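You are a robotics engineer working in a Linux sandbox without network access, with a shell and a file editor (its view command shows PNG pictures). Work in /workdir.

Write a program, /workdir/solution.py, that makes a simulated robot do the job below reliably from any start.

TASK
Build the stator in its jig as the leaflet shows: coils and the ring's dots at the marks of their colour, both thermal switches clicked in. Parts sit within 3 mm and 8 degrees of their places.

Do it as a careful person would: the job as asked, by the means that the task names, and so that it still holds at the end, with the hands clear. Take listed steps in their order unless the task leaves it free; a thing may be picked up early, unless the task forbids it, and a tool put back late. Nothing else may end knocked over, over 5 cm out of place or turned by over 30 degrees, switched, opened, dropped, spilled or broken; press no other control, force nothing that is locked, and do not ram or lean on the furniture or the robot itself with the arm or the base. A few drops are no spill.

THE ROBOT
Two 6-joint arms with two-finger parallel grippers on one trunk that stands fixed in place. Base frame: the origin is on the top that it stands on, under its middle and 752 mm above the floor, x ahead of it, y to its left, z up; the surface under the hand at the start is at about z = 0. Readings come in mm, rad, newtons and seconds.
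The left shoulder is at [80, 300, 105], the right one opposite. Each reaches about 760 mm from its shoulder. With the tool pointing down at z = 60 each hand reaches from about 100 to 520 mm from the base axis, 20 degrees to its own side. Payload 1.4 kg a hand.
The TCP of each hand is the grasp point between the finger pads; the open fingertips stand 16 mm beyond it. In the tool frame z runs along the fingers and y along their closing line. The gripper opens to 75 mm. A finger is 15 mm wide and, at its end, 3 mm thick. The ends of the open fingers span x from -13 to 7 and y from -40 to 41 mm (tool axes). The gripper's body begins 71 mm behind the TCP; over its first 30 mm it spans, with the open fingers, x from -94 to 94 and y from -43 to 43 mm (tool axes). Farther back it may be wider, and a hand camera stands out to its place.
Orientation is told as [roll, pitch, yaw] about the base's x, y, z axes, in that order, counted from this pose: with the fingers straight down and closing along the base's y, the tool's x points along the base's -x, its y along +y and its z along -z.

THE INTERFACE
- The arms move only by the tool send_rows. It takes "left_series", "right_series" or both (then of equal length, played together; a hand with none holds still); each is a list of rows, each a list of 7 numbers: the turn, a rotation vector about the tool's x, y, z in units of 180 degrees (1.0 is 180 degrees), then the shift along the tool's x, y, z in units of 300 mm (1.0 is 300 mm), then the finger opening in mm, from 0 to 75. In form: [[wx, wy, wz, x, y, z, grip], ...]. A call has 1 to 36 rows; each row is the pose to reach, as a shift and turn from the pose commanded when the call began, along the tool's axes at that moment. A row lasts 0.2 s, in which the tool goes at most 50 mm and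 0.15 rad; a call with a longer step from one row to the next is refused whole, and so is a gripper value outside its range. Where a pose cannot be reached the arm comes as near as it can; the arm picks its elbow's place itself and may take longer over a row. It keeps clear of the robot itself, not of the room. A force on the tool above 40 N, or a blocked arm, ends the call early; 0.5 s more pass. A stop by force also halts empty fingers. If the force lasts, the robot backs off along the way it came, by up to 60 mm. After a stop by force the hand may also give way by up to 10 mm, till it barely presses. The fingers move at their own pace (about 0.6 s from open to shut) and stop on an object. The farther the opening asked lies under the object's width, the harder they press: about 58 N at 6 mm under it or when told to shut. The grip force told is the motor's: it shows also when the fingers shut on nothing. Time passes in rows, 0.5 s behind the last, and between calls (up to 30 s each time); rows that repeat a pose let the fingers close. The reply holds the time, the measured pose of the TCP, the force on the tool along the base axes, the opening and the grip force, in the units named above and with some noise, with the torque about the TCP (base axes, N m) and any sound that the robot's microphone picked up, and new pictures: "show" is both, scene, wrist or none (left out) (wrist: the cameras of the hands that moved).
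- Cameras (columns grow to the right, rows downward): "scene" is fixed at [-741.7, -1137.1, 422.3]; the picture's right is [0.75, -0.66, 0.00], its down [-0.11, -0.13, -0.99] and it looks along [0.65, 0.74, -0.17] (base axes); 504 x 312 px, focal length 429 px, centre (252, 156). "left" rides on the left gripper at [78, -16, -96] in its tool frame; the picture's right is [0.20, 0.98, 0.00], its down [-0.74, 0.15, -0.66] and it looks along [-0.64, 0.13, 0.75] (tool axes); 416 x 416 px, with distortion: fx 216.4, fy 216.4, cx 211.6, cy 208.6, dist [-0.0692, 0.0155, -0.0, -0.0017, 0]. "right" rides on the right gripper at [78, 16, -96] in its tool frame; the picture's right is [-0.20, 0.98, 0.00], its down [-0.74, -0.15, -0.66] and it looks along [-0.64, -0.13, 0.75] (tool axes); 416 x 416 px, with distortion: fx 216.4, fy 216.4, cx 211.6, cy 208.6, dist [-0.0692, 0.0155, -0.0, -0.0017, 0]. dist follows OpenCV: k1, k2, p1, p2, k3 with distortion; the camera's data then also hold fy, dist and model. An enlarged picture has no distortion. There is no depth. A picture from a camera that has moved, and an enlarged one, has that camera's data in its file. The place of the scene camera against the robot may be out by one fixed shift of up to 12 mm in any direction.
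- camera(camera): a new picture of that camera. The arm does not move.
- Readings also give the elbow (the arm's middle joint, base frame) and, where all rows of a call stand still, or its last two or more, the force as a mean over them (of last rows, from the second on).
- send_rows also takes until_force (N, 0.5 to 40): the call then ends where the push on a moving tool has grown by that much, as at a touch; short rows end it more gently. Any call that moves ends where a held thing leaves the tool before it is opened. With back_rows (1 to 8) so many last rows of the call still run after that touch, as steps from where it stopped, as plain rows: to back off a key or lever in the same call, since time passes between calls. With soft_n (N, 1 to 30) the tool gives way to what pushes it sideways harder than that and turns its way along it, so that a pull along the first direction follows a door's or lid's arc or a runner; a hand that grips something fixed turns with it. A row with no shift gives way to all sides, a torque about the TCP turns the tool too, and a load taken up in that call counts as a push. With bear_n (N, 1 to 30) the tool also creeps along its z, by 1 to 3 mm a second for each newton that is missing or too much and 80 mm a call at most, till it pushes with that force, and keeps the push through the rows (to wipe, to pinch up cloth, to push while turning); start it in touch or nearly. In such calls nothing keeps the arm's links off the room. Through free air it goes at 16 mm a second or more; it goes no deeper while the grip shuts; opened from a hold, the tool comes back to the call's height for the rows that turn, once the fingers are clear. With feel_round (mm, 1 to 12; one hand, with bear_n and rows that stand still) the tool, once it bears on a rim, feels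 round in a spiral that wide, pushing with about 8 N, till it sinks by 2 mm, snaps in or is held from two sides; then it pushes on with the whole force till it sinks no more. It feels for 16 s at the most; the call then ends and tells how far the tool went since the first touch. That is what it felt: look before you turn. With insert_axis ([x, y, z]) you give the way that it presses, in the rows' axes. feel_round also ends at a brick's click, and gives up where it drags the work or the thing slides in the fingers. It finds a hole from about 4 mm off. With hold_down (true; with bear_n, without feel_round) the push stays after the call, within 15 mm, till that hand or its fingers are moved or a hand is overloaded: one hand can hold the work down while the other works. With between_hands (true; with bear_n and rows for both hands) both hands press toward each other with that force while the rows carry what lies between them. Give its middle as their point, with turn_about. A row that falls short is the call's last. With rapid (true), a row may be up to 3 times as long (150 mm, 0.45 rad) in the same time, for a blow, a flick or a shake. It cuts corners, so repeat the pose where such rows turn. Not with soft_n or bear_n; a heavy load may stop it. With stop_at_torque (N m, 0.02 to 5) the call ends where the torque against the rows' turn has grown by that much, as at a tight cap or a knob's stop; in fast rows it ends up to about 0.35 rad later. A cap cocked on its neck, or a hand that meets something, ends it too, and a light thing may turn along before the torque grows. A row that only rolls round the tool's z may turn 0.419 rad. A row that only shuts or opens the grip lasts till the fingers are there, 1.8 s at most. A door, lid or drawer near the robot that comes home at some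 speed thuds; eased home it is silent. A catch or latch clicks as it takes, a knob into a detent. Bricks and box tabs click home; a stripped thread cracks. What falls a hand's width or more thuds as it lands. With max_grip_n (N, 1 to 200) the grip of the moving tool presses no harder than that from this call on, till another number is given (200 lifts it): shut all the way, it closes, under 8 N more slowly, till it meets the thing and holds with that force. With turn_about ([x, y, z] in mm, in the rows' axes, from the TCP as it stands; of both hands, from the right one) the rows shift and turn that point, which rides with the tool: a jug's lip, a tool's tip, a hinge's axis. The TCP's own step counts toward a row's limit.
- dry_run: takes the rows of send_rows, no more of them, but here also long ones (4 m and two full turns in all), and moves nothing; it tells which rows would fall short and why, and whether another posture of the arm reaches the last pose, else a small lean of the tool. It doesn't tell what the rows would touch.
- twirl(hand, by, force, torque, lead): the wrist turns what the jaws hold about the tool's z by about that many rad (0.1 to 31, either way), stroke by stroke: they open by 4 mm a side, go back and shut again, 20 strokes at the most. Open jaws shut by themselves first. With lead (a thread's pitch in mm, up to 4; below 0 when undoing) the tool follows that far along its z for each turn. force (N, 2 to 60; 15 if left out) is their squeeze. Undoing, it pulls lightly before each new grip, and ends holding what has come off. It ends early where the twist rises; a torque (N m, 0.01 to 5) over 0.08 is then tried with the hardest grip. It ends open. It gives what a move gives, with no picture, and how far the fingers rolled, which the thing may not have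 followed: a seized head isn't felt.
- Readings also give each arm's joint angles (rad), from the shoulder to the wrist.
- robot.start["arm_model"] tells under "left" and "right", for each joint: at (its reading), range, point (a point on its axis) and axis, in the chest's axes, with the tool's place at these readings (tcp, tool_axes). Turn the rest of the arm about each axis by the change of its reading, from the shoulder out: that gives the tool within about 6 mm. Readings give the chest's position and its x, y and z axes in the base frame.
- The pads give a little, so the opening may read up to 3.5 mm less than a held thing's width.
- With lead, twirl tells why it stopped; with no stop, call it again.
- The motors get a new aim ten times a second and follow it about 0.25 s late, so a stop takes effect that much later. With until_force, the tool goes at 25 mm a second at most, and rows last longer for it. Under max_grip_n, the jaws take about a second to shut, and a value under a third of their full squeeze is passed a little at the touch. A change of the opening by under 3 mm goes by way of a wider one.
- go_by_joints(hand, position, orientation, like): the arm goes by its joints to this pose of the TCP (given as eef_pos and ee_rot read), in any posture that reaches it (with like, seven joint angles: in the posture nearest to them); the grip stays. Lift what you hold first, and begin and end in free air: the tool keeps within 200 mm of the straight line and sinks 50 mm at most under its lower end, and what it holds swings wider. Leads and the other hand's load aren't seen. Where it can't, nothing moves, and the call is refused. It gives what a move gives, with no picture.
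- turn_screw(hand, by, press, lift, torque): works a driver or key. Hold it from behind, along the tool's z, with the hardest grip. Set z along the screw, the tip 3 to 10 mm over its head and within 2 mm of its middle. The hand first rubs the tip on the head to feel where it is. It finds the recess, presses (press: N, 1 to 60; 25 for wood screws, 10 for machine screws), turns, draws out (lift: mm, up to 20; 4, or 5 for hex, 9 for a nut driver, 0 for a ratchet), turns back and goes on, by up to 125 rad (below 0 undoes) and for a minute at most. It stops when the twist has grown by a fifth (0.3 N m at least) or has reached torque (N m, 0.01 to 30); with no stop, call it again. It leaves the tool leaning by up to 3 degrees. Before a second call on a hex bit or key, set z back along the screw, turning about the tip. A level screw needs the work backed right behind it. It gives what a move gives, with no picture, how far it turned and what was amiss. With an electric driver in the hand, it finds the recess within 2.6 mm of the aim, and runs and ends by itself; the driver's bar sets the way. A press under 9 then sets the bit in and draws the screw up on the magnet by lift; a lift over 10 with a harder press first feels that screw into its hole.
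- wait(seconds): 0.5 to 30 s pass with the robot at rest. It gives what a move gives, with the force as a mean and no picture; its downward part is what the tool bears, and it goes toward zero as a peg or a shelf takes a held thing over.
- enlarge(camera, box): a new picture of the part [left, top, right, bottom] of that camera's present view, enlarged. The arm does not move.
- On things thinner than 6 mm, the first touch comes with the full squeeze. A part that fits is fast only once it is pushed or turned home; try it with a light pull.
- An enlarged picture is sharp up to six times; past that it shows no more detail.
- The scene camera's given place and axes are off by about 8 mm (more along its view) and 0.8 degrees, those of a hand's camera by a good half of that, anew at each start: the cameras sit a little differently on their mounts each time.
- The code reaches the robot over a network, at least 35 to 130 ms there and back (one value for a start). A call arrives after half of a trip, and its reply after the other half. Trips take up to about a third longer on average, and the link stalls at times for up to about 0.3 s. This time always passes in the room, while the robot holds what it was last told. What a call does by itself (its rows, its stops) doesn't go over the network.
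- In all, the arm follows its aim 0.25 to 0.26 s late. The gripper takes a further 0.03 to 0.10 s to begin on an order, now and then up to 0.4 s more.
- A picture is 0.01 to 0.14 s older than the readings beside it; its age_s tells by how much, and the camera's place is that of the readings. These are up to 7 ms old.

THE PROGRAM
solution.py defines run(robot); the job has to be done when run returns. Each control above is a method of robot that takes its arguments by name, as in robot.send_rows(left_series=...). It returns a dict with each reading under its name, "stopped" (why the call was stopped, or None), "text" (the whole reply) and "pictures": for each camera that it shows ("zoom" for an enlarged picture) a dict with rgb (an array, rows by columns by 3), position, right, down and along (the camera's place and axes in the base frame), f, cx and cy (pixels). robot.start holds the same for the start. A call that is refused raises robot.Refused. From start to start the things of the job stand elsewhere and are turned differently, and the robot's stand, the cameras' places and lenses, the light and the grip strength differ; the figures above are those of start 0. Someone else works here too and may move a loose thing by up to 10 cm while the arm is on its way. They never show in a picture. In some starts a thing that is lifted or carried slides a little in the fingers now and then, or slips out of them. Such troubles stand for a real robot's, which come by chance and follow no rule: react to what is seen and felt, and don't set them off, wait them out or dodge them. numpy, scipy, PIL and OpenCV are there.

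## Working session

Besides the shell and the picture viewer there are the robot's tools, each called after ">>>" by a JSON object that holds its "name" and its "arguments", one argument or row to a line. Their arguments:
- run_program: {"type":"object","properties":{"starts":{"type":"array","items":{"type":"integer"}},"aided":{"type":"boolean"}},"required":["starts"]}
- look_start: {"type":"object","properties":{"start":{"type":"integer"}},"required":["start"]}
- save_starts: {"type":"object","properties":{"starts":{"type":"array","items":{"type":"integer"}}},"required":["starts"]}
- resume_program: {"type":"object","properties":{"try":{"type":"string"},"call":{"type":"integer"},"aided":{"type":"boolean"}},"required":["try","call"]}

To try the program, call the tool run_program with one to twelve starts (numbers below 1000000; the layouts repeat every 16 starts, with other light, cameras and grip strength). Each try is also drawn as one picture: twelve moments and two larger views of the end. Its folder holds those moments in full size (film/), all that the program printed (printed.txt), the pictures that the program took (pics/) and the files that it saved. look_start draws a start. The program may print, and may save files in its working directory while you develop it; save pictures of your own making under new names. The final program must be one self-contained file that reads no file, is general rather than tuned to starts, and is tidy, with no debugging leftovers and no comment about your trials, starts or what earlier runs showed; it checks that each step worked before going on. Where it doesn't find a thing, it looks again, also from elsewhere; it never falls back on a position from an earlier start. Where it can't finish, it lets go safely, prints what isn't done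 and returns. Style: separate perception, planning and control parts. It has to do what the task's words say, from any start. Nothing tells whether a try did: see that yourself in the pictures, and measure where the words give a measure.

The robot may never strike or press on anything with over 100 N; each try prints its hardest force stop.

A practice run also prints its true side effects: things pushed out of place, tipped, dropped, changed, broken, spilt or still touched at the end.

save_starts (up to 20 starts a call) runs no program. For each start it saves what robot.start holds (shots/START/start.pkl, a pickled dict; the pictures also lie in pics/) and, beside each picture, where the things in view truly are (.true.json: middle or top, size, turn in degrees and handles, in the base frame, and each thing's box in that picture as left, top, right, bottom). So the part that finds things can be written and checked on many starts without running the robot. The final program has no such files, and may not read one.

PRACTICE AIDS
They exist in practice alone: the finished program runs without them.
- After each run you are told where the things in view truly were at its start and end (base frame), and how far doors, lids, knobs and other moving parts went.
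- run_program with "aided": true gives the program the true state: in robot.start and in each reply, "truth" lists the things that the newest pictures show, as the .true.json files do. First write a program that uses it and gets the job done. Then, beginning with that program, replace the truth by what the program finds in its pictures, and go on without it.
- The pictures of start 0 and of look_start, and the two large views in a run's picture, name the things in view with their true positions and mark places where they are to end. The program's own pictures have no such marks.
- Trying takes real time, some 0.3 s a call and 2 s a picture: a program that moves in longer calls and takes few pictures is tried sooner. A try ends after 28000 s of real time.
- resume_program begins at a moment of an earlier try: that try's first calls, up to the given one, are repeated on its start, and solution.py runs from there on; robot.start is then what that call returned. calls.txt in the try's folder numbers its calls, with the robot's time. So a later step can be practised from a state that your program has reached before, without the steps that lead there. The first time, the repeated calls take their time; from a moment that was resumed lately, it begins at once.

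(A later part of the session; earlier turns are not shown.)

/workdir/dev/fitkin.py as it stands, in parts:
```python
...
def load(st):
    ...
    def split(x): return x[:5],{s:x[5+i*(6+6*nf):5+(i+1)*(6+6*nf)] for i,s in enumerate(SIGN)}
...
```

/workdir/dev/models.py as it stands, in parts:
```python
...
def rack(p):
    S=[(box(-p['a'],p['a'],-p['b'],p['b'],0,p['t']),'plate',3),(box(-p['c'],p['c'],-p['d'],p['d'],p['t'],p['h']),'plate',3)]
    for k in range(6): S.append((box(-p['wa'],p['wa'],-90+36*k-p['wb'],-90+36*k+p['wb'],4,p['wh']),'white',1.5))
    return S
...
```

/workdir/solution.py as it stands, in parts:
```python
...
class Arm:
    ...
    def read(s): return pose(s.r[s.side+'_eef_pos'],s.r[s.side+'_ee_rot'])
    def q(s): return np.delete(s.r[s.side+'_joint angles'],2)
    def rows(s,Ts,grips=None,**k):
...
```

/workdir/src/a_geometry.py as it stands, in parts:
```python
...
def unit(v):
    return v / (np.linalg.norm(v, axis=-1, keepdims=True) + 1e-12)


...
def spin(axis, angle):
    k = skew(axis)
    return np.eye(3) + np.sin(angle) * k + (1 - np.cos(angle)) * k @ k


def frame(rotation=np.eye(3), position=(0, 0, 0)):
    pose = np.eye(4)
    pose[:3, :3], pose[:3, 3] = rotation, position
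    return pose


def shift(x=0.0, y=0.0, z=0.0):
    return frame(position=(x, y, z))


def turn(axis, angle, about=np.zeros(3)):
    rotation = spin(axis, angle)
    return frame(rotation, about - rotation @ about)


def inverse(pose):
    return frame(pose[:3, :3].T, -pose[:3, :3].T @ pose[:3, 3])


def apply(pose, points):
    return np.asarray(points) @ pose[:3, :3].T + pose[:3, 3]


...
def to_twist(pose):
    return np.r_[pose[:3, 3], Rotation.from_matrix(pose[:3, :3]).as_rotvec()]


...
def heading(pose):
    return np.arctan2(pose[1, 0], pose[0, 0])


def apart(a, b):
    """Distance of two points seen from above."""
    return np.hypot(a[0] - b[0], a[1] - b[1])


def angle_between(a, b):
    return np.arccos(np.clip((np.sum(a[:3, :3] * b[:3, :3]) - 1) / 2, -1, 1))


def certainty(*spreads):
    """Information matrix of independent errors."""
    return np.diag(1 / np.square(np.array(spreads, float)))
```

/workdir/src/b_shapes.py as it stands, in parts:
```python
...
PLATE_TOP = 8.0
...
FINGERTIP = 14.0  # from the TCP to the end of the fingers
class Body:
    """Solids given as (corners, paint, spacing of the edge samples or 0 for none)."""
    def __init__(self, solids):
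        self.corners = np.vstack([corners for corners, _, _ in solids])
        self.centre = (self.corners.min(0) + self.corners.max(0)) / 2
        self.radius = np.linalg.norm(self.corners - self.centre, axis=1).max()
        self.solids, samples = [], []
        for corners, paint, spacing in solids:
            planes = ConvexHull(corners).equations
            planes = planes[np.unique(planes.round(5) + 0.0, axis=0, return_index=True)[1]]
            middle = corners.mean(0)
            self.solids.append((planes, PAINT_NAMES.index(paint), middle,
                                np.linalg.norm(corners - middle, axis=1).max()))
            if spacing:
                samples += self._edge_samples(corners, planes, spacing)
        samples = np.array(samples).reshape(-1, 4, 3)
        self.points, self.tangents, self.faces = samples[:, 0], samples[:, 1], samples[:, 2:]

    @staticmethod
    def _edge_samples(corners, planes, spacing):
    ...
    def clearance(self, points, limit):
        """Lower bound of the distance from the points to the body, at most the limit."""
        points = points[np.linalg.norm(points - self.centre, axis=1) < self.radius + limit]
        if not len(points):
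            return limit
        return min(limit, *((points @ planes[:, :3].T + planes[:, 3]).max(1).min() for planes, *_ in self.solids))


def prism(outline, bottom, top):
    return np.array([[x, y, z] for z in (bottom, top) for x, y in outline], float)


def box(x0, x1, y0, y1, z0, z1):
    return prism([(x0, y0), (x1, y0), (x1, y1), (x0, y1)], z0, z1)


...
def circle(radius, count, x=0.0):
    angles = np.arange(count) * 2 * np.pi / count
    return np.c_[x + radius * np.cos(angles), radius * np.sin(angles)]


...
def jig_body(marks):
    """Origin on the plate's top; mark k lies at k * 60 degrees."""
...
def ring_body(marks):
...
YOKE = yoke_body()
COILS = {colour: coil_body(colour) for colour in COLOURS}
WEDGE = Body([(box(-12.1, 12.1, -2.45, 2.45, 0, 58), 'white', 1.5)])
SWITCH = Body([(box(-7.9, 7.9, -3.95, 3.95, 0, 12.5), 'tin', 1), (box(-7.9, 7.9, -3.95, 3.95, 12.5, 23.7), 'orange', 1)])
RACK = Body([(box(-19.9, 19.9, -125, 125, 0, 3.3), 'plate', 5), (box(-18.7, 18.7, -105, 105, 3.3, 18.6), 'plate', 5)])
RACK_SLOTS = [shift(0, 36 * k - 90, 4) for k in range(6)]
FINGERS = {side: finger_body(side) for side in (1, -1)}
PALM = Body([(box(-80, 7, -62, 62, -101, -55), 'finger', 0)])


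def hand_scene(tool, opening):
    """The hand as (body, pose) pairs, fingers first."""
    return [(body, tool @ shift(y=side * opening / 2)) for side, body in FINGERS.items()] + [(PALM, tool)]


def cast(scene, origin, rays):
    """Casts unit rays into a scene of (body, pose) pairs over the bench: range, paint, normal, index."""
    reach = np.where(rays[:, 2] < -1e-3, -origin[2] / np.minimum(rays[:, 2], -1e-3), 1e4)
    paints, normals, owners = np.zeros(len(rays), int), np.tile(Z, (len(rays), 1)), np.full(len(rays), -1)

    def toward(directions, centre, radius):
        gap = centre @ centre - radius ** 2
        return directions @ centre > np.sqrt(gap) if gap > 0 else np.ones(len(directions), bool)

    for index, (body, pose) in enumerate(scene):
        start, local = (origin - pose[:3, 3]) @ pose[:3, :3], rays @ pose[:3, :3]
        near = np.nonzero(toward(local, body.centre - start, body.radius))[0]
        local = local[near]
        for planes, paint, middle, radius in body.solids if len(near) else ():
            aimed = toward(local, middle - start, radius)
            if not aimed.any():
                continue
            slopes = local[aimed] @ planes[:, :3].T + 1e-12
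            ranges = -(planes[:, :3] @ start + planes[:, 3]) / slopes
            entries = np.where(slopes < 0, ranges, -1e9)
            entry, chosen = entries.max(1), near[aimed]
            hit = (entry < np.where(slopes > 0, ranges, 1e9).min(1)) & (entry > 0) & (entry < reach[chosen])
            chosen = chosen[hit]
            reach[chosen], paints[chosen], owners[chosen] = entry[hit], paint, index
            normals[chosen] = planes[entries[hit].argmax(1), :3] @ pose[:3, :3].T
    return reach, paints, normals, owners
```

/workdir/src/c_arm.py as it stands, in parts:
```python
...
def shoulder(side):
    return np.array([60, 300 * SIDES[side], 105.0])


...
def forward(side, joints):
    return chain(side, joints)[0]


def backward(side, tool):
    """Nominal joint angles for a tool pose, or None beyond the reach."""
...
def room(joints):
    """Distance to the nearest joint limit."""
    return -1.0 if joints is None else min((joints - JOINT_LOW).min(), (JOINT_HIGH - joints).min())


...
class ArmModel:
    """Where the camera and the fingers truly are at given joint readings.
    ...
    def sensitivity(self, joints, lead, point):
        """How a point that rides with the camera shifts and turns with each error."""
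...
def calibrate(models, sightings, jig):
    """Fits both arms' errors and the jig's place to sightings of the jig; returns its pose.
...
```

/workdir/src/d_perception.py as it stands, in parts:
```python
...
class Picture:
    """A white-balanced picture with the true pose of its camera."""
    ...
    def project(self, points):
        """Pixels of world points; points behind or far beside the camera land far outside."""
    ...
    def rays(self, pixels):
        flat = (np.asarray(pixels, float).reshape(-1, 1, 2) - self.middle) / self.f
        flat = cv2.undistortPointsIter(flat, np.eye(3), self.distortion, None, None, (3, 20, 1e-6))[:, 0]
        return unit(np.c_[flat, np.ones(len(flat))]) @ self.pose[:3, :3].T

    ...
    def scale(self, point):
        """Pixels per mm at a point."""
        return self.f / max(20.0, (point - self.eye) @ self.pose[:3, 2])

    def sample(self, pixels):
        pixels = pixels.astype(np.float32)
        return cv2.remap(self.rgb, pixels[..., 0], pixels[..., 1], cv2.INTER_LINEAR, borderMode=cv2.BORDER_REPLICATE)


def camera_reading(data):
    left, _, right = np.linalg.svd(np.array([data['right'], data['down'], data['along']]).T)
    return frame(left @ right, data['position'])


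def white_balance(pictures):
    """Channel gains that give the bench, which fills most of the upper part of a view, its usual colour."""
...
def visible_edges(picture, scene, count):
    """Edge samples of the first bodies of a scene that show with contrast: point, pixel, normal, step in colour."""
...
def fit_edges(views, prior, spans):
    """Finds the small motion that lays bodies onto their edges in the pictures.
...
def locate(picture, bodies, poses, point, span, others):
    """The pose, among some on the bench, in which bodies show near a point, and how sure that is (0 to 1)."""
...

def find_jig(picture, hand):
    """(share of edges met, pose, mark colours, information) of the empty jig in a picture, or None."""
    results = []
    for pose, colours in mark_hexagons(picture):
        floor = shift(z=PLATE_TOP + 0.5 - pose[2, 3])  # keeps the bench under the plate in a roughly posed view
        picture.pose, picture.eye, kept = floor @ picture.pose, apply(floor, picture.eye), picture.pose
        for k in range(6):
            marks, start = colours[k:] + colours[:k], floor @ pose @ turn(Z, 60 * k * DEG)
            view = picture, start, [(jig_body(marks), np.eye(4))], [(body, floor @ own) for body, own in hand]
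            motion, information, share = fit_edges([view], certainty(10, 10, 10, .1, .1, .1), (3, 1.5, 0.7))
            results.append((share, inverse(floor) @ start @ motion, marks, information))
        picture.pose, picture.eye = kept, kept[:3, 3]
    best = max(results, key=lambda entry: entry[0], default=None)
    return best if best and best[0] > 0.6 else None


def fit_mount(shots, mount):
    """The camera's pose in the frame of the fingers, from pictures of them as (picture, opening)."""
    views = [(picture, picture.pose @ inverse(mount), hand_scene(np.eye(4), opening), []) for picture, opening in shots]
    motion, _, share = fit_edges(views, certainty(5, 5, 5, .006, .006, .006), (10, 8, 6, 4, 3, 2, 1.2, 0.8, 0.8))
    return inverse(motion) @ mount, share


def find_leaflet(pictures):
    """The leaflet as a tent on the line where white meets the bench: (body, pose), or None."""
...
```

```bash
    feet = []
    for picture in pictures:
        masks = colour_masks(picture.rgb)
        white = cv2.morphologyEx(np.uint8(masks['white']), cv2.MORPH_OPEN, np.ones((5, 5)))
        rim = cv2.dilate(white, np.ones((3, 3))) > white
        rows, columns = np.nonzero(rim & (cv2.dilate(np.uint8(masks['bench']), np.ones((5, 5))) > 0))
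        if len(rows):
            points = picture.on_level(np.c_[columns, rows], 0)
            nearer = picture.project(points - 12 * unit((points - picture.eye) * (1, 1, 0)))
            nearer = np.clip(nearer, 0, picture.size - 1).astype(int)
            points = points[masks['bench'][nearer[:, 1], nearer[:, 0]], :2]
            feet.append(np.unique((points / 3).round(), axis=0) * 3)
    feet = np.vstack(feet + [np.zeros((0, 2))])
    feet = feet[(np.hypot(*feet.T) > 330) & (np.hypot(*feet.T) < 850)]
    best = 40, None, None
    for angle in np.arange(-90, 90, 1.5) * DEG:
        out = feet @ (np.cos(angle), np.sin(angle))
        counts = np.convolve(np.histogram(out, np.arange(340, 760, 4))[0], np.ones(3), 'same')
        if counts.max() > best[0]:
            best = counts.max(), angle, 342 + 4 * counts.argmax()
    if best[1] is None:
        return None
    pose = turn(Z, best[1]) @ shift(best[2])
    local = apply(inverse(pose), np.c_[feet, np.zeros(len(feet))])
    low, high = np.percentile(local[abs(local[:, 0]) < 6, 1], (1, 99))
    tent = [(x, y, z) for x, z in ((0, 0), (96, 268), (193, 0)) for y in (min(low, high - 425), max(high, low + 425))]
    return Body([(np.array(tent), 'white', 0)]), pose


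# ---- Loose things ----

def dark_outlines(picture, hand):
    """Places where the yoke or the wedge rack may stand: ('yoke' or 'rack', point, heading)."""
    steps = np.arange(-520, 521, 5.0)
    grid = picture.eye * (1, 1, 0) + np.stack([*np.meshgrid(steps, steps), np.full((len(steps),) * 2, 15)], -1)
    pixels, rays = picture.project(grid), unit(grid - picture.eye)
    seen = picture.inside(pixels) & (rays[..., 2] < -0.42)
    seen[seen] = cast(hand, picture.eye, rays[seen])[3] < 0
    masks = colour_masks(picture.sample(pixels))
    x, y = np.meshgrid(steps[72:-72], steps[72:-72])

    def share(mask, region, unseen):
        return cv2.filter2D(np.float32(np.where(seen, mask, unseen)), -1, np.float32(region / region.sum()),
                            borderType=cv2.BORDER_CONSTANT)

    radius = np.hypot(x, y)
    merits = [('yoke', 0.0, share(masks['dark'], abs(radius - 47) < 7, 0.4) - share(masks['dark'], abs(radius - 80) < 12, 0.2)
               - 0.3 * share(masks['dark'], radius < 18, 0.5))]
    for angle in np.arange(0, 180, 7.5) * DEG:
        across, along = abs(x * np.cos(angle) + y * np.sin(angle)), abs(y * np.cos(angle) - x * np.sin(angle))
        bar = (across < 18) & (along < 120)
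        merits.append(('rack', angle, share(masks['dark'] | masks['white'], bar, 0.4)
                       - share(masks['dark'], (across < 60) & (along < 150) & ((across > 30) | (along > 130)), 0.2)
                       - np.maximum(share(masks['white'], bar, 0) - 0.35, 0) * 2))
    for kind in ('yoke', 'rack'):
        _, angle, merit = max((entry for entry in merits if entry[0] == kind), key=lambda entry: entry[2].max())
        if merit.max() > 0.5:
            yield kind, grid[np.unravel_index(merit.argmax(), merit.shape)], angle


def colour_patches(picture):
    """Places where a coil (named by its colour), the ring or a switch may stand: (kind, point)."""
    masks = colour_masks(picture.rgb)
    green = cv2.morphologyEx(np.uint8(masks['green']), cv2.MORPH_CLOSE, np.ones((3, 3)))
    found = [('ring', point) for _, point in blobs(picture, green, 14, 800, 6000)]
    found += [(colour, point) for colour in COLOURS for _, point in blobs(picture, masks[colour], 42, 110, 2000)]
    return found + [('switch', point) for _, point in blobs(picture, masks['orange'], 17, 50, 450)]


EOF
cat > dev/sl.py <<'EOF'
import glob,pickle,sys,time,json,os
for _f in sorted(glob.glob('/workdir/src/[a-h]_*.py')): exec(compile(open(_f).read(),_f,'exec'))
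sys.path.insert(0,'/workdir/dev')
from mont import mont
np.set_printoptions(precision=2,suppress=True,linewidth=200)
def overlay(picture,scene,count,scale=1,text='',gain=1.2):
    im=cv2.resize(np.clip(picture.rgb[...,::-1]*gain,0,255).astype(np.uint8),None,fx=scale,fy=scale,interpolation=cv2.INTER_CUBIC)
    if count:
        for u in visible_edges(picture,scene,count)[1]: cv2.circle(im,tuple((((u+0.5)*scale-0.5)*16).round().astype(int).tolist()),11,(0,255,0),-1,cv2.LINE_AA,4)
    cv2.putText(im,text,(3,14),0,0.5,(0,255,255),1)
    return im
def reading(r,s): return frame(Rotation.from_euler('xyz',r[s+'_ee_rot']).as_matrix()@DOWN,r[s+'_eef_pos'])
EOF
cat > dev/t.py <<'EOF'
exec(open('/workdir/dev/sl.py').read())
ims=[]
for st in range(16):
    r=pickle.load(open(f'shots/{st}/start.pkl','rb'))
    for s in SIDES:
        d=r['pictures'][s];M=inverse(reading(r,s))@camera_reading(d);P=Picture(d,camera_reading(d),white_balance([d]))
        t=time.time();m,sh=fit_mount([(P,r[s+'_width'])],M)
        print(st,s,to_twist(m@inverse(M))*[1,1,1,57,57,57],round(sh,2),round(time.time()-t,2),white_balance([d]))
        if st<6: ims.append(overlay(P,hand_scene(P.pose@inverse(m),r[s+'_width']),2))
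mont(ims,'pics/m.png',4,1)
EOF
python3 dev/t.py
```

```text
0 left [-5.6   5.18  2.15  0.    0.22  0.07] 0.85 0.08 [1.11 1.09 1.01]
0 right [ 0.22 -1.82 -0.65 -0.34  0.08  0.17] 0.95 0.08 [0.89 0.93 0.91]
1 left [ 5.71 -3.02 -7.79 -0.13  0.39  0.04] 0.95 0.06 [1.3  1.36 1.38]
1 right [ 5.17  3.43  0.35 -0.01  0.07  0.15] 0.89 0.06 [1.06 1.07 1.08]
2 left [ 4.22  4.58 -5.55  0.15  0.33 -0.12] 0.95 0.06 [1.19 1.17 1.13]
2 right [-2.72 -2.43 -4.27  0.68 -0.16 -0.17] 0.98 0.05 [0.93 0.93 0.9 ]
3 left [-4.91  4.89  3.02  0.23 -0.17 -0.08] 0.98 0.05 [1.17 1.1  1.1 ]
3 right [-1.79 -5.1  -3.25  0.45  0.48 -0.06] 0.95 0.05 [0.83 0.81 0.82]
4 left [-2.08 -1.74  6.82  0.04  0.26  0.4 ] 0.9 0.06 [1.21 1.2  1.24]
4 right [-1.13 -2.61  3.37  0.58  0.12 -0.21] 0.89 0.06 [0.95 0.91 0.91]
5 left [ 9.12  0.31 -0.41 -0.02  0.41  0.32] 0.9 0.05 [1.15 1.18 1.18]
5 right [ 0.24  2.06 -1.99 -0.22 -0.42  0.13] 0.97 0.05 [0.97 0.97 0.98]
6 left [12.06 -7.74 -7.37 -0.   -0.04  0.23] 0.96 0.05 [0.95 0.93 0.86]
6 right [-3.02 -0.37  1.9   0.14 -0.31  0.05] 0.94 0.05 [1.01 0.96 0.86]
7 left [ 4.41 -3.68 -0.19  0.33  0.38 -0.1 ] 0.98 0.05 [0.91 0.88 0.88]
7 right [-0.36  1.96 -0.78  0.24 -0.3   0.31] 0.96 0.06 [0.85 0.83 0.79]
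8 left [-3.2   0.93  1.91 -0.52  0.09  0.36] 0.97 0.06 [1.21 1.18 1.14]
8 right [ 2.18  1.62 -2.75  0.28 -0.13  0.  ] 0.96 0.06 [0.95 0.87 0.8 ]
9 left [ 4.17 -1.78  3.73 -0.19  0.03 -0.15] 0.91 0.06 [0.97 0.96 0.92]
9 right [  5.61   2.1  -13.73   0.03   0.11  -0.03] 0.98 0.06 [1.01 0.94 0.86]
10 left [ 0.48 -0.37  0.08 -0.02 -0.74  0.02] 0.88 0.06 [0.98 0.94 0.93]
10 right [-3.27  0.19 -4.99  0.2   0.33 -0.18] 0.97 0.05 [0.88 0.88 0.87]
11 left [ 2.85 -0.42 -0.49  0.63 -0.18 -0.07] 0.95 0.06 [1.01 1.   1.  ]
11 right [-8.37 -1.75  2.99  0.04 -0.09 -0.14] 0.94 0.06 [0.87 0.85 0.83]
12 left [-0.92 -3.1   1.86  0.02  0.02 -0.05] 0.76 0.07 [1.   0.99 1.  ]
12 right [ 2.61 -2.19 -3.46 -0.07  0.55 -0.09] 0.83 0.07 [1.03 1.05 1.09]
13 left [ 0.46 -1.22  5.81  0.07 -0.17 -0.05] 0.96 0.06 [1.34 1.35 1.27]
13 right [-0.3  -0.62  3.91  0.2  -0.06  0.11] 0.97 0.05 [1.27 1.24 1.18]
14 left [ 0.26 -6.43 -6.19 -0.27 -0.1   0.21] 0.65 0.06 [0.96 0.96 1.  ]
14 right [ 1.56 -1.16  2.38 -0.05 -0.02  0.25] 0.84 0.05 [0.9  0.9  0.93]
15 left [ 4.05 -2.   -1.47  0.21 -0.14 -0.33] 0.96 0.05 [0.94 0.88 0.82]
15 right [-0.86  0.59 -2.12 -0.2   0.32  0.06] 0.98 0.05 [0.93 0.86 0.78]
```

View /workdir/pics/m.png

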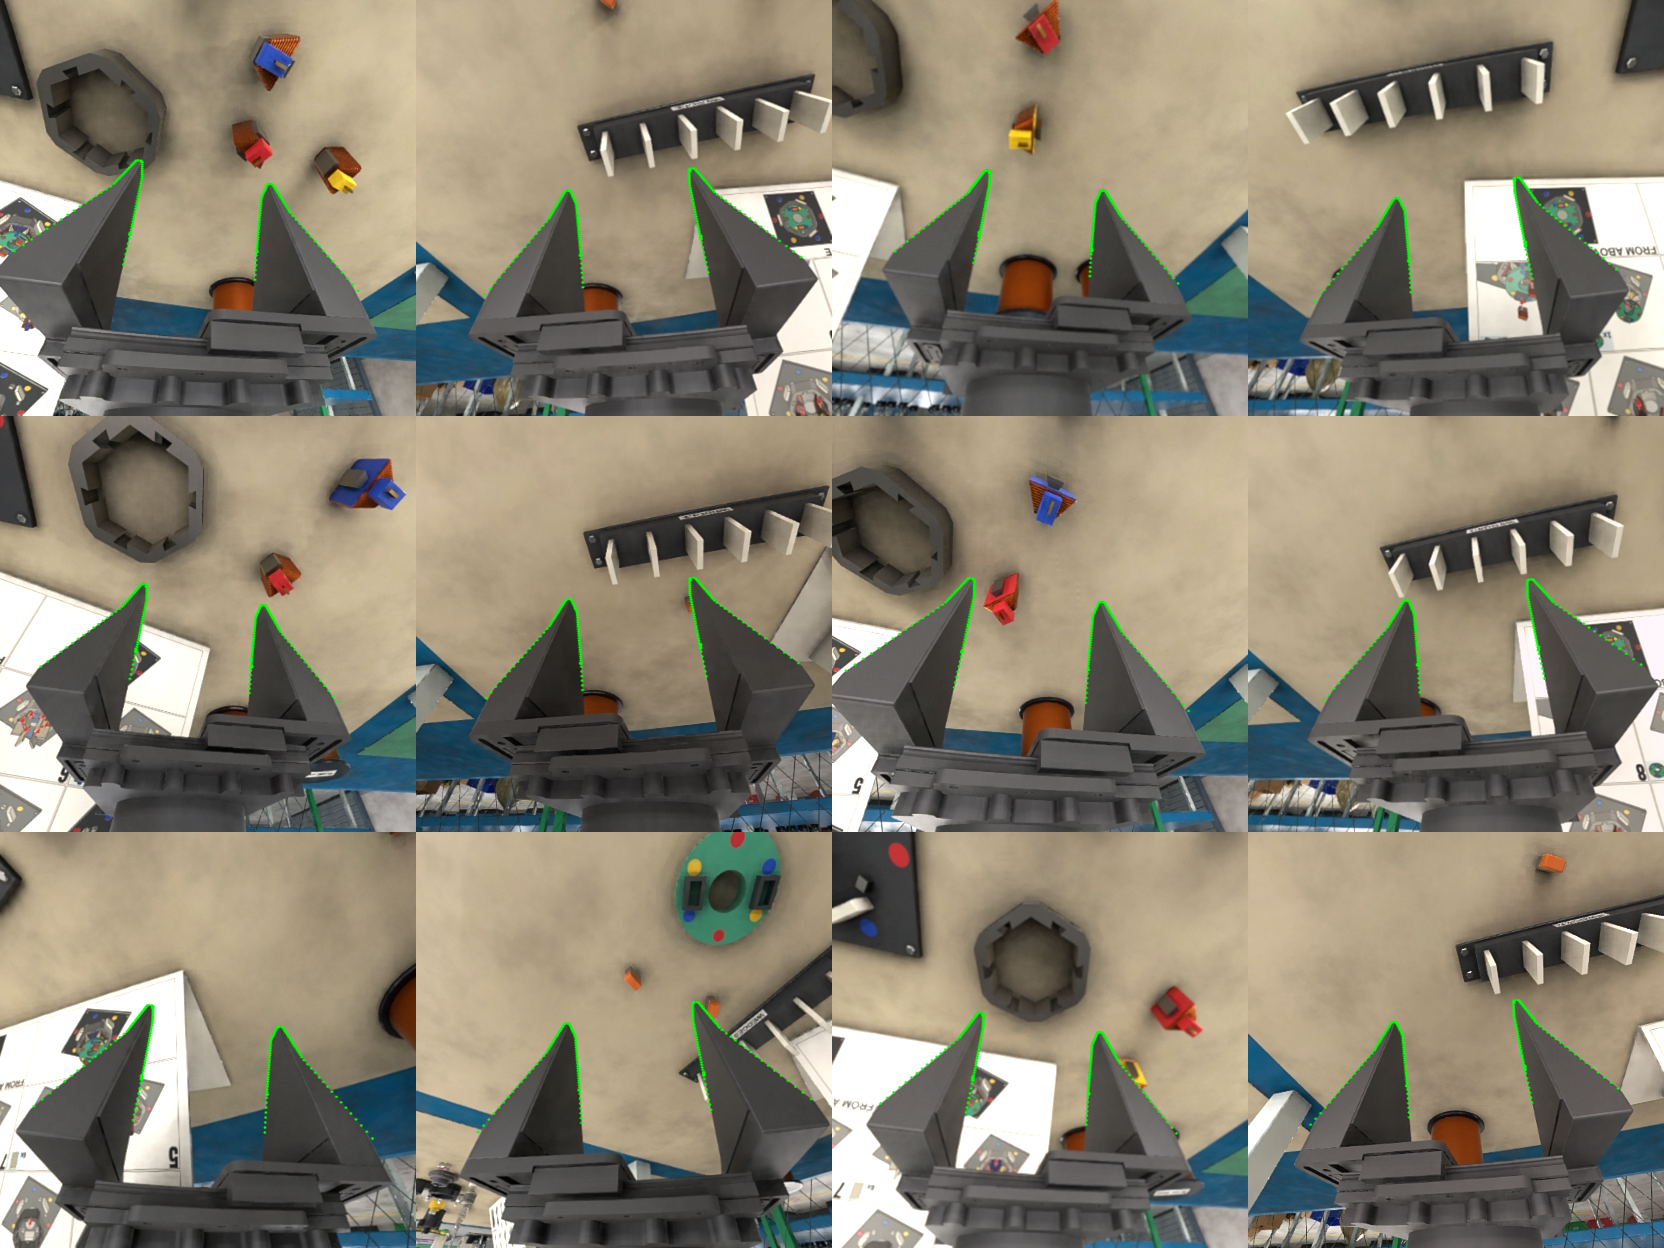

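```bash
cd /workdir && python3 - <<'EOF'
import re
def sub(f,a,b):
    s=open(f).read();assert a in s,(f,a);open(f,'w').write(s.replace(a,b))
sub('src/b_shapes.py',"""    reach = np.where(rays[:, 2] < -1e-3, -origin[2] / np.minimum(rays[:, 2], -1e-3), 1e4)
    paints, normals, owners = np.zeros(len(rays), int), np.tile(Z, (len(rays), 1)), np.full(len(rays), -1)
""","""    reach, paints = np.full(len(rays), 1e4), np.zeros(len(rays), int)
    normals, owners = np.tile(Z, (len(rays), 1)), np.full(len(rays), -1)
""")
sub('src/d_perception.py',"""        floor = shift(z=PLATE_TOP + 0.5 - pose[2, 3])  # keeps the bench under the plate in a roughly posed view
        picture.pose, picture.eye, kept = floor @ picture.pose, apply(floor, picture.eye), picture.pose
        for k in range(6):
            marks, start = colours[k:] + colours[:k], floor @ pose @ turn(Z, 60 * k * DEG)
            view = picture, start, [(jig_body(marks), np.eye(4))], [(body, floor @ own) for body, own in hand]
            motion, information, share = fit_edges([view], certainty(10, 10, 10, .1, .1, .1), (3, 1.5, 0.7))
            results.append((share, inverse(floor) @ start @ motion, marks, information))
        picture.pose, picture.eye = kept, kept[:3, 3]
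""","""        for k in range(6):
            marks, start = colours[k:] + colours[:k], pose @ turn(Z, 60 * k * DEG)
            if expected is None or marks == expected[1] and angle_between(start, expected[0]) < 30 * DEG:
                view = picture, start, [(jig_body(marks), np.eye(4))], hand
                motion, information, share = fit_edges([view], certainty(10, 10, 10, .1, .1, .1), (3, 1.5, 0.7, 0.5))
                results.append((share, start @ motion, marks, information))
""")
sub('src/d_perception.py','def find_jig(picture, hand):','def find_jig(picture, hand, expected=None):')
sub('src/b_shapes.py',"""        self.solids, samples = [], []
""","""        self.solids, samples, outline = [], [], [self.corners]
""")
sub('src/b_shapes.py',"""                samples += self._edge_samples(corners, planes, spacing)
""","""                samples += self._edge_samples(corners, planes, spacing)
            outline += [sample[0] for sample in self._edge_samples(corners, planes, 2 * spacing or self.radius / 12)]
        self.outline = np.unique(np.vstack(outline).round(), axis=0, return_index=True)[1]
        self.outline = np.vstack(outline)[self.outline]
""")
sub('src/b_shapes.py',"""def cast(""","""def gap(movers, others, limit):
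    \"\"\"Least distance between two lists of (body, pose) pairs, at most the limit.\"\"\"
    for (a, pose_a), (b, pose_b) in itertools.product(movers, others):
        between = inverse(pose_b) @ pose_a
        if np.linalg.norm(apply(between, a.centre) - b.centre) < a.radius + b.radius + limit:
            limit = b.clearance(apply(between, a.outline), limit)
            limit = a.clearance(apply(inverse(between), b.outline), limit)
    return limit


def lowest(scene):
    return min(apply(pose, body.corners)[:, 2].min() for body, pose in scene)


def highest(scene):
    return max(apply(pose, body.corners)[:, 2].max() for body, pose in scene)


def cast(""")
sub('src/b_shapes.py',"""PALM = Body([(box(-80, 7, -62, 62, -101, -55), 'finger', 0)])
""","""PALM = Body([(box(-80, 7, -62, 62, -101, -55), 'finger', 0)])
WRIST = Body([(box(-90, 94, -45, 45, -125, -71), 'finger', 0), (box(-90, 5, -45, 45, -250, -125), 'finger', 0)])
MAST = Body([(prism(circle(45, 12), 0, 700), 'steel', 0)])
""")
sub('src/b_shapes.py',"""def gap(""","""def hand_bulk(tool, opening):
    return hand_scene(tool, opening) + [(WRIST, tool)]


def gap(""")
EOF
cat > src/e_planning.py <<'EOF'
# ======================================================================================
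# Planning
# ======================================================================================

JOINT_MARGIN = 0.035
PAD = np.array([1.0, 0.0, FINGERTIP - 6])  # the point between the pads that a grip is built round


class Part:
    """A loose thing, or one that is seated in the jig."""

    def __init__(self, kind, body, pose):
        self.kind, self.body, self.pose, self.seated = kind, body, pose, False

    @property
    def centre(self):
        return apply(self.pose, self.body.centre)


class Bench:
    """What is known to stand on the bench."""

    def __init__(self):
        self.jig = self.marks = self.rack = self.leaflet = None
        self.parts = []

    def fixed(self):
        jig = None if self.jig is None else (jig_body(self.marks), self.jig)
        return [entry for entry in (jig, self.rack) if entry]

    def low_things(self, without=None):
        return self.fixed() + [(part.body, part.pose) for part in self.parts if part is not without]

    def tall_things(self):
        return [(MAST, np.eye(4))] + [self.leaflet] * bool(self.leaflet)

    def obstacles(self, without=None):
        return self.low_things(without) + self.tall_things()

    def ceiling(self, without=None):
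        """The height above which hand and load pass over all but the tall things."""
        return max([66.0] + [highest([entry]) for entry in self.low_things(without)]) + 12

    def loose(self, kind):
        return [part for part in self.parts if part.kind == kind and not part.seated]


def reach(model, tool, lean=0.0, about=np.zeros(3)):
    """Joints for a tool pose, leaning outward about a point of the tool if need be; None if there are none."""
    across = np.cross(unit((tool[:3, 3] - shoulder(model.side)) * (1, 1, 0)), Z)
    for angle in np.arange(0, lean + 1e-6, 2 * DEG):
        joints = model.joints(turn(across, angle, apply(tool, about)) @ tool)
        if room(joints) > JOINT_MARGIN:
            return joints
    return None


def looking_at(model, point, distance, bearing, slope, roll=0.0):
    """The tool pose whose camera sees a point in the clear upper part of its picture."""
    rotation = spin(Z, bearing) @ spin(Y, -slope) @ spin(Z, roll) @ DOWN
    camera = frame(rotation) @ model.mount
    return frame(rotation, point - apply(camera, distance * unit(np.array([0, -0.36, 1]))))


def bearing_to(side, point):
    return np.arctan2(*(point - shoulder(side))[1::-1])


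def is_roomy(model, bench, joints, margin=8.0):
    """Whether the open hand stands above the low things and clear of the tall ones."""
    if room(joints) < JOINT_MARGIN:
        return False
    hand = hand_bulk(model.tool(joints), 75)
    return lowest(hand) > bench.ceiling() + margin - 12 and gap(hand, bench.tall_things(), margin + 10) >= margin + 10


def overlook(model, bearing, radius, roll=0.0):
    """Joints from which the camera looks over the bench."""
    position = shoulder(model.side) * (1, 1, 0) + spin(Z, bearing) @ (radius, 0, 150)
    return reach(model, frame(spin(Z, bearing + roll) @ DOWN, position), 30 * DEG)


def calibration_poses(model, bench, count):
    """Joints with the jig in view that tell the most about the arm's errors, in a short round."""
    random, centre, options = np.random.default_rng(0), bench.jig[:3, 3], []
    for _ in range(1500):
        tool = looking_at(model, centre, random.uniform(200, 380), bearing_to(model.side, centre) + random.uniform(-1.5, 1.5),
                          random.uniform(-0.2, 0.6), random.uniform(-1.6, 1.6))
        joints = model.joints(shift(*random.uniform(-20, 20, 2)) @ tool)
        if len(options) < 120 and room(joints) > 0.08 and is_roomy(model, bench, joints, 35):
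            eye = unit(model.camera(joints)[:3, 3] - centre)
            if eye[2] > 0.6:
                slope = model.sensitivity(joints, 0.0, centre) * model.SPREAD
                options.append((joints, slope / np.array([.3, .3, .3, .0015, .0015, .0015])[:, None]))
    information, chosen = np.eye(len(model.SPREAD)), []
    while options and len(chosen) < count:
        gains = [np.linalg.slogdet(information + slope.T @ slope)[1] for _, slope in options]
        joints, slope = options.pop(int(np.argmax(gains)))
        information += slope.T @ slope
        chosen.append(joints)
    return chosen[:1] + sorted(chosen[1:], key=lambda joints: joints[5])


def route(model, bench, start, goal, opening, load=None):
    """Joint waypoints from start to goal that pass over the low things and round the tall ones, or None.

    load: the held part and its pose in the tool's frame.
    """
    def bulk(joints):
        tool = model.tool(joints)
        return hand_bulk(tool, opening) + ([(load[0].body, tool @ load[1])] if load else [])

    def raised(joints, extra=0.0):
        steps = [joints]
        for _ in range(12):
            missing = ceiling + extra - lowest(bulk(steps[-1]))
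            if missing < 1:
                return steps
            tool = shift(z=min(missing + 1, 25)) @ model.tool(steps[-1])
            inward = unit((shoulder(model.side) - tool[:3, 3]) * (1, 1, 0))
            options = (reach(model, shift(*pull * inward) @ tool, 20 * DEG, PAD) for pull in (0, 4, 10, 20))
            steps.append(next((joints for joints in options if joints is not None), steps[-1]))
        return steps

    def is_free(a, b):
        for joints in np.linspace(a, b, int(abs(b - a).max() / 0.06) + 3)[1:-1]:
            scene = bulk(joints)
            if lowest(scene) < ceiling - 6 or gap(scene, bench.tall_things(), 4) < 4:
                return False
        return True

    ceiling = bench.ceiling(load[0] if load else None)
    for extra, radius in ((0, None), (25, None), (25, 200), (25, 130), (70, 130)):
        up, down = raised(start, extra), raised(goal, extra)[::-1]
        middle = []
        for joints in (up[-1], down[0]) if radius else ():
            tucked = overlook(model, -SIDES[model.side] * joints[0], radius)
            middle += [] if tucked is None else raised(tucked, extra)[-1:]
        over = [up[-1]] + middle + [down[0]]
        if all(is_free(a, b) for a, b in zip(over, over[1:])):
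            return up[1:] + middle + down
    return None


EOF
cat > src/f_control.py <<'EOF'
# ======================================================================================
# Control
# ======================================================================================

FRICTION = np.array([0.3, 0.5, 0.45, 0.4, 0.4, 0.35]) * DEG  # how far a moving joint trails its command
SHAKE = np.array([0.4, 0.65, -0.65, 0.45, 0.5, -0.48]) * DEG


class Failure(Exception):
    """A step did not work."""


class Arm:
    """One arm, led by joint angles. Rows count from the last command, so that command is kept track of."""

    def __init__(self, robot, side):
        self.robot, self.side, self.reply = robot, side, robot.start
        self.opening, self.balance, self.droop = 75.0, np.ones(3), np.zeros(6)
        self.model = ArmModel(side, inverse(self._tool_reading()) @ camera_reading(robot.start['pictures'][side]))
        self.command = self.joints
        self.anchor()

    def _tool_reading(self):
        rotation = Rotation.from_euler('xyz', self.reply[self.side + '_ee_rot']).as_matrix()
        return frame(rotation @ DOWN, self.reply[self.side + '_eef_pos'])

    def _joints_at(self, tool):
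        joints = backward(self.side, tool)
        return np.delete(self.reply[self.side + '_joint angles'], 2) if joints is None else joints

    @property
    def joints(self):
        return self._joints_at(self._tool_reading())

    @property
    def tool(self):
        return self.model.tool(self.joints, self.command - self.joints - self.droop)

    @property
    def width(self):
        return self.reply[self.side + '_width']

    def anchor(self):
        """Commands the pose that the arm stands in, so that the command is known again."""
        self.command = np.clip(self.joints + self.droop, JOINT_LOW + 0.01, JOINT_HIGH - 0.01)
        tool = forward(self.side, self.command)
        self.reply = self.robot.go_by_joints(
            hand=self.side, position=tool[:3, 3].tolist(), like=np.insert(self.command, 2, 0).tolist(),
            orientation=Rotation.from_matrix(tool[:3, :3] @ DOWN).as_euler('xyz').tolist())

    def play(self, commands, opening=None, **options):
        """Sends one row for each joint command; steps that are too long for a row are split."""
        self.opening = self.opening if opening is None else float(np.clip(opening, 0, 75))
        path, last = [], self.command
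        for goal in np.clip(commands, JOINT_LOW + 0.004, JOINT_HIGH - 0.004):
            for count in itertools.count(1):
                steps = np.linspace(last, goal, count + 1)
                tools = [forward(self.side, joints) for joints in steps]
                if all(np.linalg.norm(a[:3, 3] - b[:3, 3]) < 42 and angle_between(a, b) < 0.135 for a, b in zip(tools, tools[1:])):
                    break
            path += zip(steps[1:], tools[1:])
            last = goal
        for first in range(0, len(path), 36):
            origin = inverse(forward(self.side, self.command))
            twists = [to_twist(origin @ tool) for _, tool in path[first:first + 36]]
            rows = [[*(twist[3:] / np.pi).tolist(), *(twist[:3] / 300).tolist(), self.opening] for twist in twists]
            self.reply = self.robot.send_rows(**{self.side + '_series': rows}, **options)
            self.command = path[first + len(rows) - 1][0]
            if self.reply['stopped']:
                raise Failure(self.reply['stopped'])

    def shaken(self, joints, strength=2.0, count=8):
        """Commands that swing round a goal and die away: friction then holds the joints close to it."""
        sizes = np.linspace(strength, 0.7, count) * (-1) ** np.arange(count)
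        return [joints + self.droop + SHAKE * size for size in np.repeat(sizes, 2)] + [joints + self.droop]

    def go(self, waypoints, opening=None, shake=False):
        """Passes through joint waypoints and ends near the last one."""
        goal = waypoints[-1]
        approach = goal - ([self.joints] + list(waypoints))[-2]
        ending = self.shaken(goal) if shake else [goal + self.droop + FRICTION * np.tanh(approach / (0.2 * DEG))] * 2
        self.play([joints + self.droop for joints in waypoints[:-1]] + ending, opening)
        if shake:
            self.droop += 0.5 * (goal - self.joints)

    def look(self, point=None, size=None):
        """A picture of the whole view, or an enlarged one of a patch of that size (mm) round a point."""
        if point is None:
            return self._picture(self.robot.camera(camera=self.side)['pictures'][self.side])
        lens = Picture(self.robot.start['pictures'][self.side], self.tool @ self.model.mount, 1)
        half = np.clip(size / 2 * lens.scale(point), 35, lens.size.min() / 2)
        middle = np.clip(lens.project(point), half, lens.size - half)
        box_ = [int(edge) for edge in np.r_[middle - half, middle + half]]
        return self._picture(self.robot.enlarge(camera=self.side, box=box_)['pictures']['zoom'])

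    def _picture(self, data):
        joints = self._joints_at(camera_reading(data) @ inverse(self.model.nominal_mount))
        lead = self.command - joints - self.droop
        picture = Picture(data, self.model.camera(joints, lead), self.balance)
        picture.data, picture.joints, picture.lead = data, joints, lead
        picture.hand = hand_scene(picture.pose @ inverse(self.model.mount), self.width)
        return picture


EOF
cat > src/g_job.py <<'EOF'
# ======================================================================================
# The job
# ======================================================================================

WANTED = {'yoke': 1, 'red': 2, 'yellow': 2, 'blue': 2, 'wedge': 6, 'ring': 1, 'switch': 2}
SYMMETRY = {'yoke': 6, 'wedge': 2, 'ring': 2, 'switch': 2}


def standing_poses(kind):
    period = 360 / SYMMETRY.get(kind, 1)
    return [turn(Z, angle * DEG) for angle in np.arange(0, period, 7.5 if kind == 'yoke' else 12)]


class Cell:
    """The robot at its bench."""

    def __init__(self, robot):
        self.arms = {side: Arm(robot, side) for side in SIDES}
        self.bench = Bench()
        self.dismissed = []

    def body_of(self, kind):
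        return {'yoke': YOKE, 'wedge': WEDGE, 'switch': SWITCH, 'ring': ring_body(self.bench.marks), **COILS}[kind]

    def travel(self, arm, goal, opening=None, load=None, shake=False):
        waypoints = route(arm.model, self.bench, arm.joints, goal, max(opening or 0, arm.width), load)
        if waypoints is None:
            raise Failure('no free way')
        arm.go(waypoints, opening, shake)

    def park(self, arm):
        self.travel(arm, overlook(arm.model, SIDES[arm.side] * -5 * DEG, 170))

    def set_up(self):
        """Finds the jig and the leaflet, and calibrates both arms."""
        sweeps = []
        for arm in self.arms.values():
            shots = []
            for bearing, opening in ((20, 75), (-15, 40), (-50, 75), (-32, 20), (-5, 60)):
                arm.go([overlook(arm.model, SIDES[arm.side] * bearing * DEG, 170)], opening)
                shots.append((arm.look(), arm.width))
            arm.balance = white_balance([picture.data for picture, _ in shots])
            for picture, _ in shots:
                picture.rgb *= arm.balance
            mount, share = fit_mount(shots, arm.model.mount)
            print(arm.side, 'mount', share, to_twist(mount @ inverse(arm.model.mount)))
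            arm.model.mount = mount
            sweeps += [(arm, picture, width) for picture, width in shots]

        def reposed():
            for arm, picture, width in sweeps:
                picture.pose = arm.model.camera(picture.joints, picture.lead)
                picture.eye = picture.pose[:3, 3]
                picture.hand = hand_scene(picture.pose @ inverse(arm.model.mount), width)
            return [picture for _, picture, _ in sweeps]

        bench, sightings = self.bench, []
        found = [find_jig(picture, picture.hand) for picture in reposed()]
        print([f and (round(f[0], 2), f[1][:3, 3], heading(f[1]) / DEG, f[2][:3]) for f in found])
        _, pose, bench.marks, _ = max(filter(None, found), key=lambda entry: entry[0])
        bench.jig = shift(pose[0, 3], pose[1, 3], PLATE_TOP) @ turn(Z, heading(pose))
        bench.leaflet = find_leaflet(reposed())
        models = {side: arm.model for side, arm in self.arms.items()}

        def sight(arm, picture):
            found = find_jig(picture, picture.hand, (bench.jig, bench.marks))
            if found:
                sightings.append((arm.side, picture.joints, picture.lead, inverse(picture.pose) @ found[1], found[3]))
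            print(found and (round(found[0], 2), to_twist(inverse(bench.jig) @ found[1]) * (1, 1, 1, 57, 57, 57)))
            if found:
                bench.jig = calibrate(models, sightings, bench.jig)

        for arm, picture, _ in sweeps:
            reposed()
            sight(arm, picture)
        for arm in self.arms.values():
            for joints in calibration_poses(arm.model, bench, 10):
                self.travel(arm, joints, 75)
                sight(arm, arm.look(bench.jig[:3, 3], 230))
            self.park(arm)
        bench.leaflet = find_leaflet(reposed())

    def take_stock(self, arm):
        """Identifies what shows in the arm's view and is not known yet."""
        bench, picture = self.bench, arm.look()
        hints = [(kind, point, None) for kind, point in colour_patches(picture)] + list(dark_outlines(picture, picture.hand))
        for kind, point, angle in hints:
            known = cast(bench.obstacles() + picture.hand, picture.eye, unit(point - picture.eye)[None])[3][0] >= 0
            if known or any(apart(point, part.centre) < 25 for part in bench.parts):
                continue
            if kind == 'rack':
                if bench.rack is None:
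                    bodies = [(RACK, np.eye(4))] + [(WEDGE, slot) for slot in RACK_SLOTS]
                    close = arm.look(point, 300)
                    poses = [turn(Z, angle + k * 2.5 * DEG) for k in range(-3, 4)]
                    pose, sureness = locate(close, bodies, poses, point, 25, close.hand + bench.low_things())
                    print(kind, point, pose[:3, 3], heading(pose) / DEG, round(sureness, 2))
                    if sureness > 0.5:
                        bench.rack = RACK, pose
                        bench.parts += [Part('wedge', WEDGE, pose @ slot) for slot in RACK_SLOTS]
            elif sum(part.kind == kind for part in bench.parts) < WANTED[kind]:
                body = self.body_of(kind)
                close = arm.look(point, 2 * body.radius + 50)
                pose, sureness = locate(close, [(body, np.eye(4))], standing_poses(kind), point, 25, close.hand + bench.low_things())
                print(kind, point, pose[:3, 3], round(heading(pose) / DEG), round(sureness, 2))
                if sureness > 0.55:
                    bench.parts.append(Part(kind, body, pose))

    def missing(self):
        return [kind for kind, count in WANTED.items() if sum(part.kind == kind for part in self.bench.parts) < count]

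    def survey(self):
        rounds = [[(-5, 170), (35, 170), (35, 330), (0, 330), (-35, 330), (-45, 170), (-80, 170)],
                  [(75, 170), (120, 150), (-120, 130), (-160, 130), (-65, 300), (-20, 430), (15, 430)]]
        for stations in rounds:
            for arm in self.arms.values():
                for bearing, radius in stations:
                    joints = overlook(arm.model, SIDES[arm.side] * bearing * DEG, radius)
                    if self.missing() and is_roomy(arm.model, self.bench, joints):
                        self.travel(arm, joints, 75)
                        self.take_stock(arm)
                self.park(arm)


EOF
cat > dev/tail0.py <<'EOF'
import pickle, time, os, sys
np.set_printoptions(precision=2,suppress=True,linewidth=200)
class Log:
    def __init__(s,robot): s.r=robot; s.start=robot.start; s.log=[]; s.Refused=robot.Refused; s.n=0
    def __getattr__(s,n):
        def f(**k):
            s.n+=1; r=getattr(s.r,n)(**k); s.log.append((n,k,{a:b for a,b in r.items() if a!='pictures'})); return r
        return f
_fit=fit_edges;DBG=[]
def overlay(picture,scene,count,text=''):
    im=np.clip(picture.rgb[...,::-1]*1.2,0,255).astype(np.uint8).copy()
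    if count:
        for u in visible_edges(picture,scene,count)[1]: cv2.circle(im,tuple((u*16).round().astype(int).tolist()),11,(0,255,0),-1,cv2.LINE_AA,4)
    cv2.putText(im,text,(3,14),0,0.5,(0,255,255),1)
    return im
def dump(cell,name):
    b=cell.bench
    S=dict(jig=b.jig,marks=b.marks,rack=b.rack and b.rack[1],leaflet=b.leaflet and (b.leaflet[0].corners,b.leaflet[1]),
      parts=[{k:v for k,v in p.__dict__.items() if k!='body'} for p in b.parts],
      arms={s:({k:v for k,v in a.__dict__.items() if k not in('robot','model','reply')},a.model.__dict__,{k:v for k,v in a.reply.items() if k!='pictures'}) for s,a in cell.arms.items()})
    pickle.dump(S,open(name,'wb'))
def restore(robot,name):
    S=pickle.load(open(name,'rb'));cell=Cell.__new__(Cell);b=cell.bench=Bench();cell.arms={};cell.dismissed=[]
    b.jig,b.marks=S['jig'],S['marks'];b.rack=None if S['rack'] is None else (RACK,S['rack'])
    b.leaflet=S['leaflet'] and (Body([(S['leaflet'][0],'white',0)]),S['leaflet'][1])
    for d in S['parts']:
        p=Part(d['kind'],cell.body_of(d['kind']),d['pose']);p.__dict__.update(d);b.parts.append(p)
    for s,(d,m,r) in S['arms'].items():
        a=cell.arms[s]=Arm.__new__(Arm);a.__dict__.update(d);a.robot=robot;a.reply=r;a.model=ArmModel.__new__(ArmModel);a.model.__dict__.update(m)
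    return cell
EOF
cat > dev/x1.py <<'EOF'
def run(robot):
    robot=Log(robot);t=time.process_time()
    cell=Cell(robot);cell.set_up();print('setup',robot.n,time.process_time()-t)
    for a in cell.arms.values(): print(a.model.errors.reshape(5,6)*np.array([[1,1,1,57,57,57],[57]*6,[57]*6,[57]*6,[1,1,1,57,57,57]]))
    print(cell.bench.leaflet and (cell.bench.leaflet[1][:3,3],heading(cell.bench.leaflet[1])/DEG,cell.bench.leaflet[0].corners[:2,1]))
    cell.survey();print('survey',robot.n,time.process_time()-t,cell.missing())
    dump(cell,'state%d.pkl'%robot.n)
EOF
sed -i "s/lens = Picture(self.robot.start\['pictures'\]\[self.side\], /lens = Picture(self.lens, /; s/        self.model = ArmModel(side, inverse(self._tool_reading()) @ camera_reading(robot.start\['pictures'\]\[side\]))/        self.lens = robot.start['pictures'][side]\n        self.model = ArmModel(side, inverse(self._tool_reading()) @ camera_reading(self.lens))/" src/f_control.py
cat > mk.sh <<'EOF'
#!/bin/sh
cd /workdir; cat src/[a-h]_*.py dev/tail0.py "$@" > solution.py; python3 -m py_compile solution.py
EOF
chmod +x mk.sh; ./mk.sh dev/x1.py
```

```text
(no output)
```

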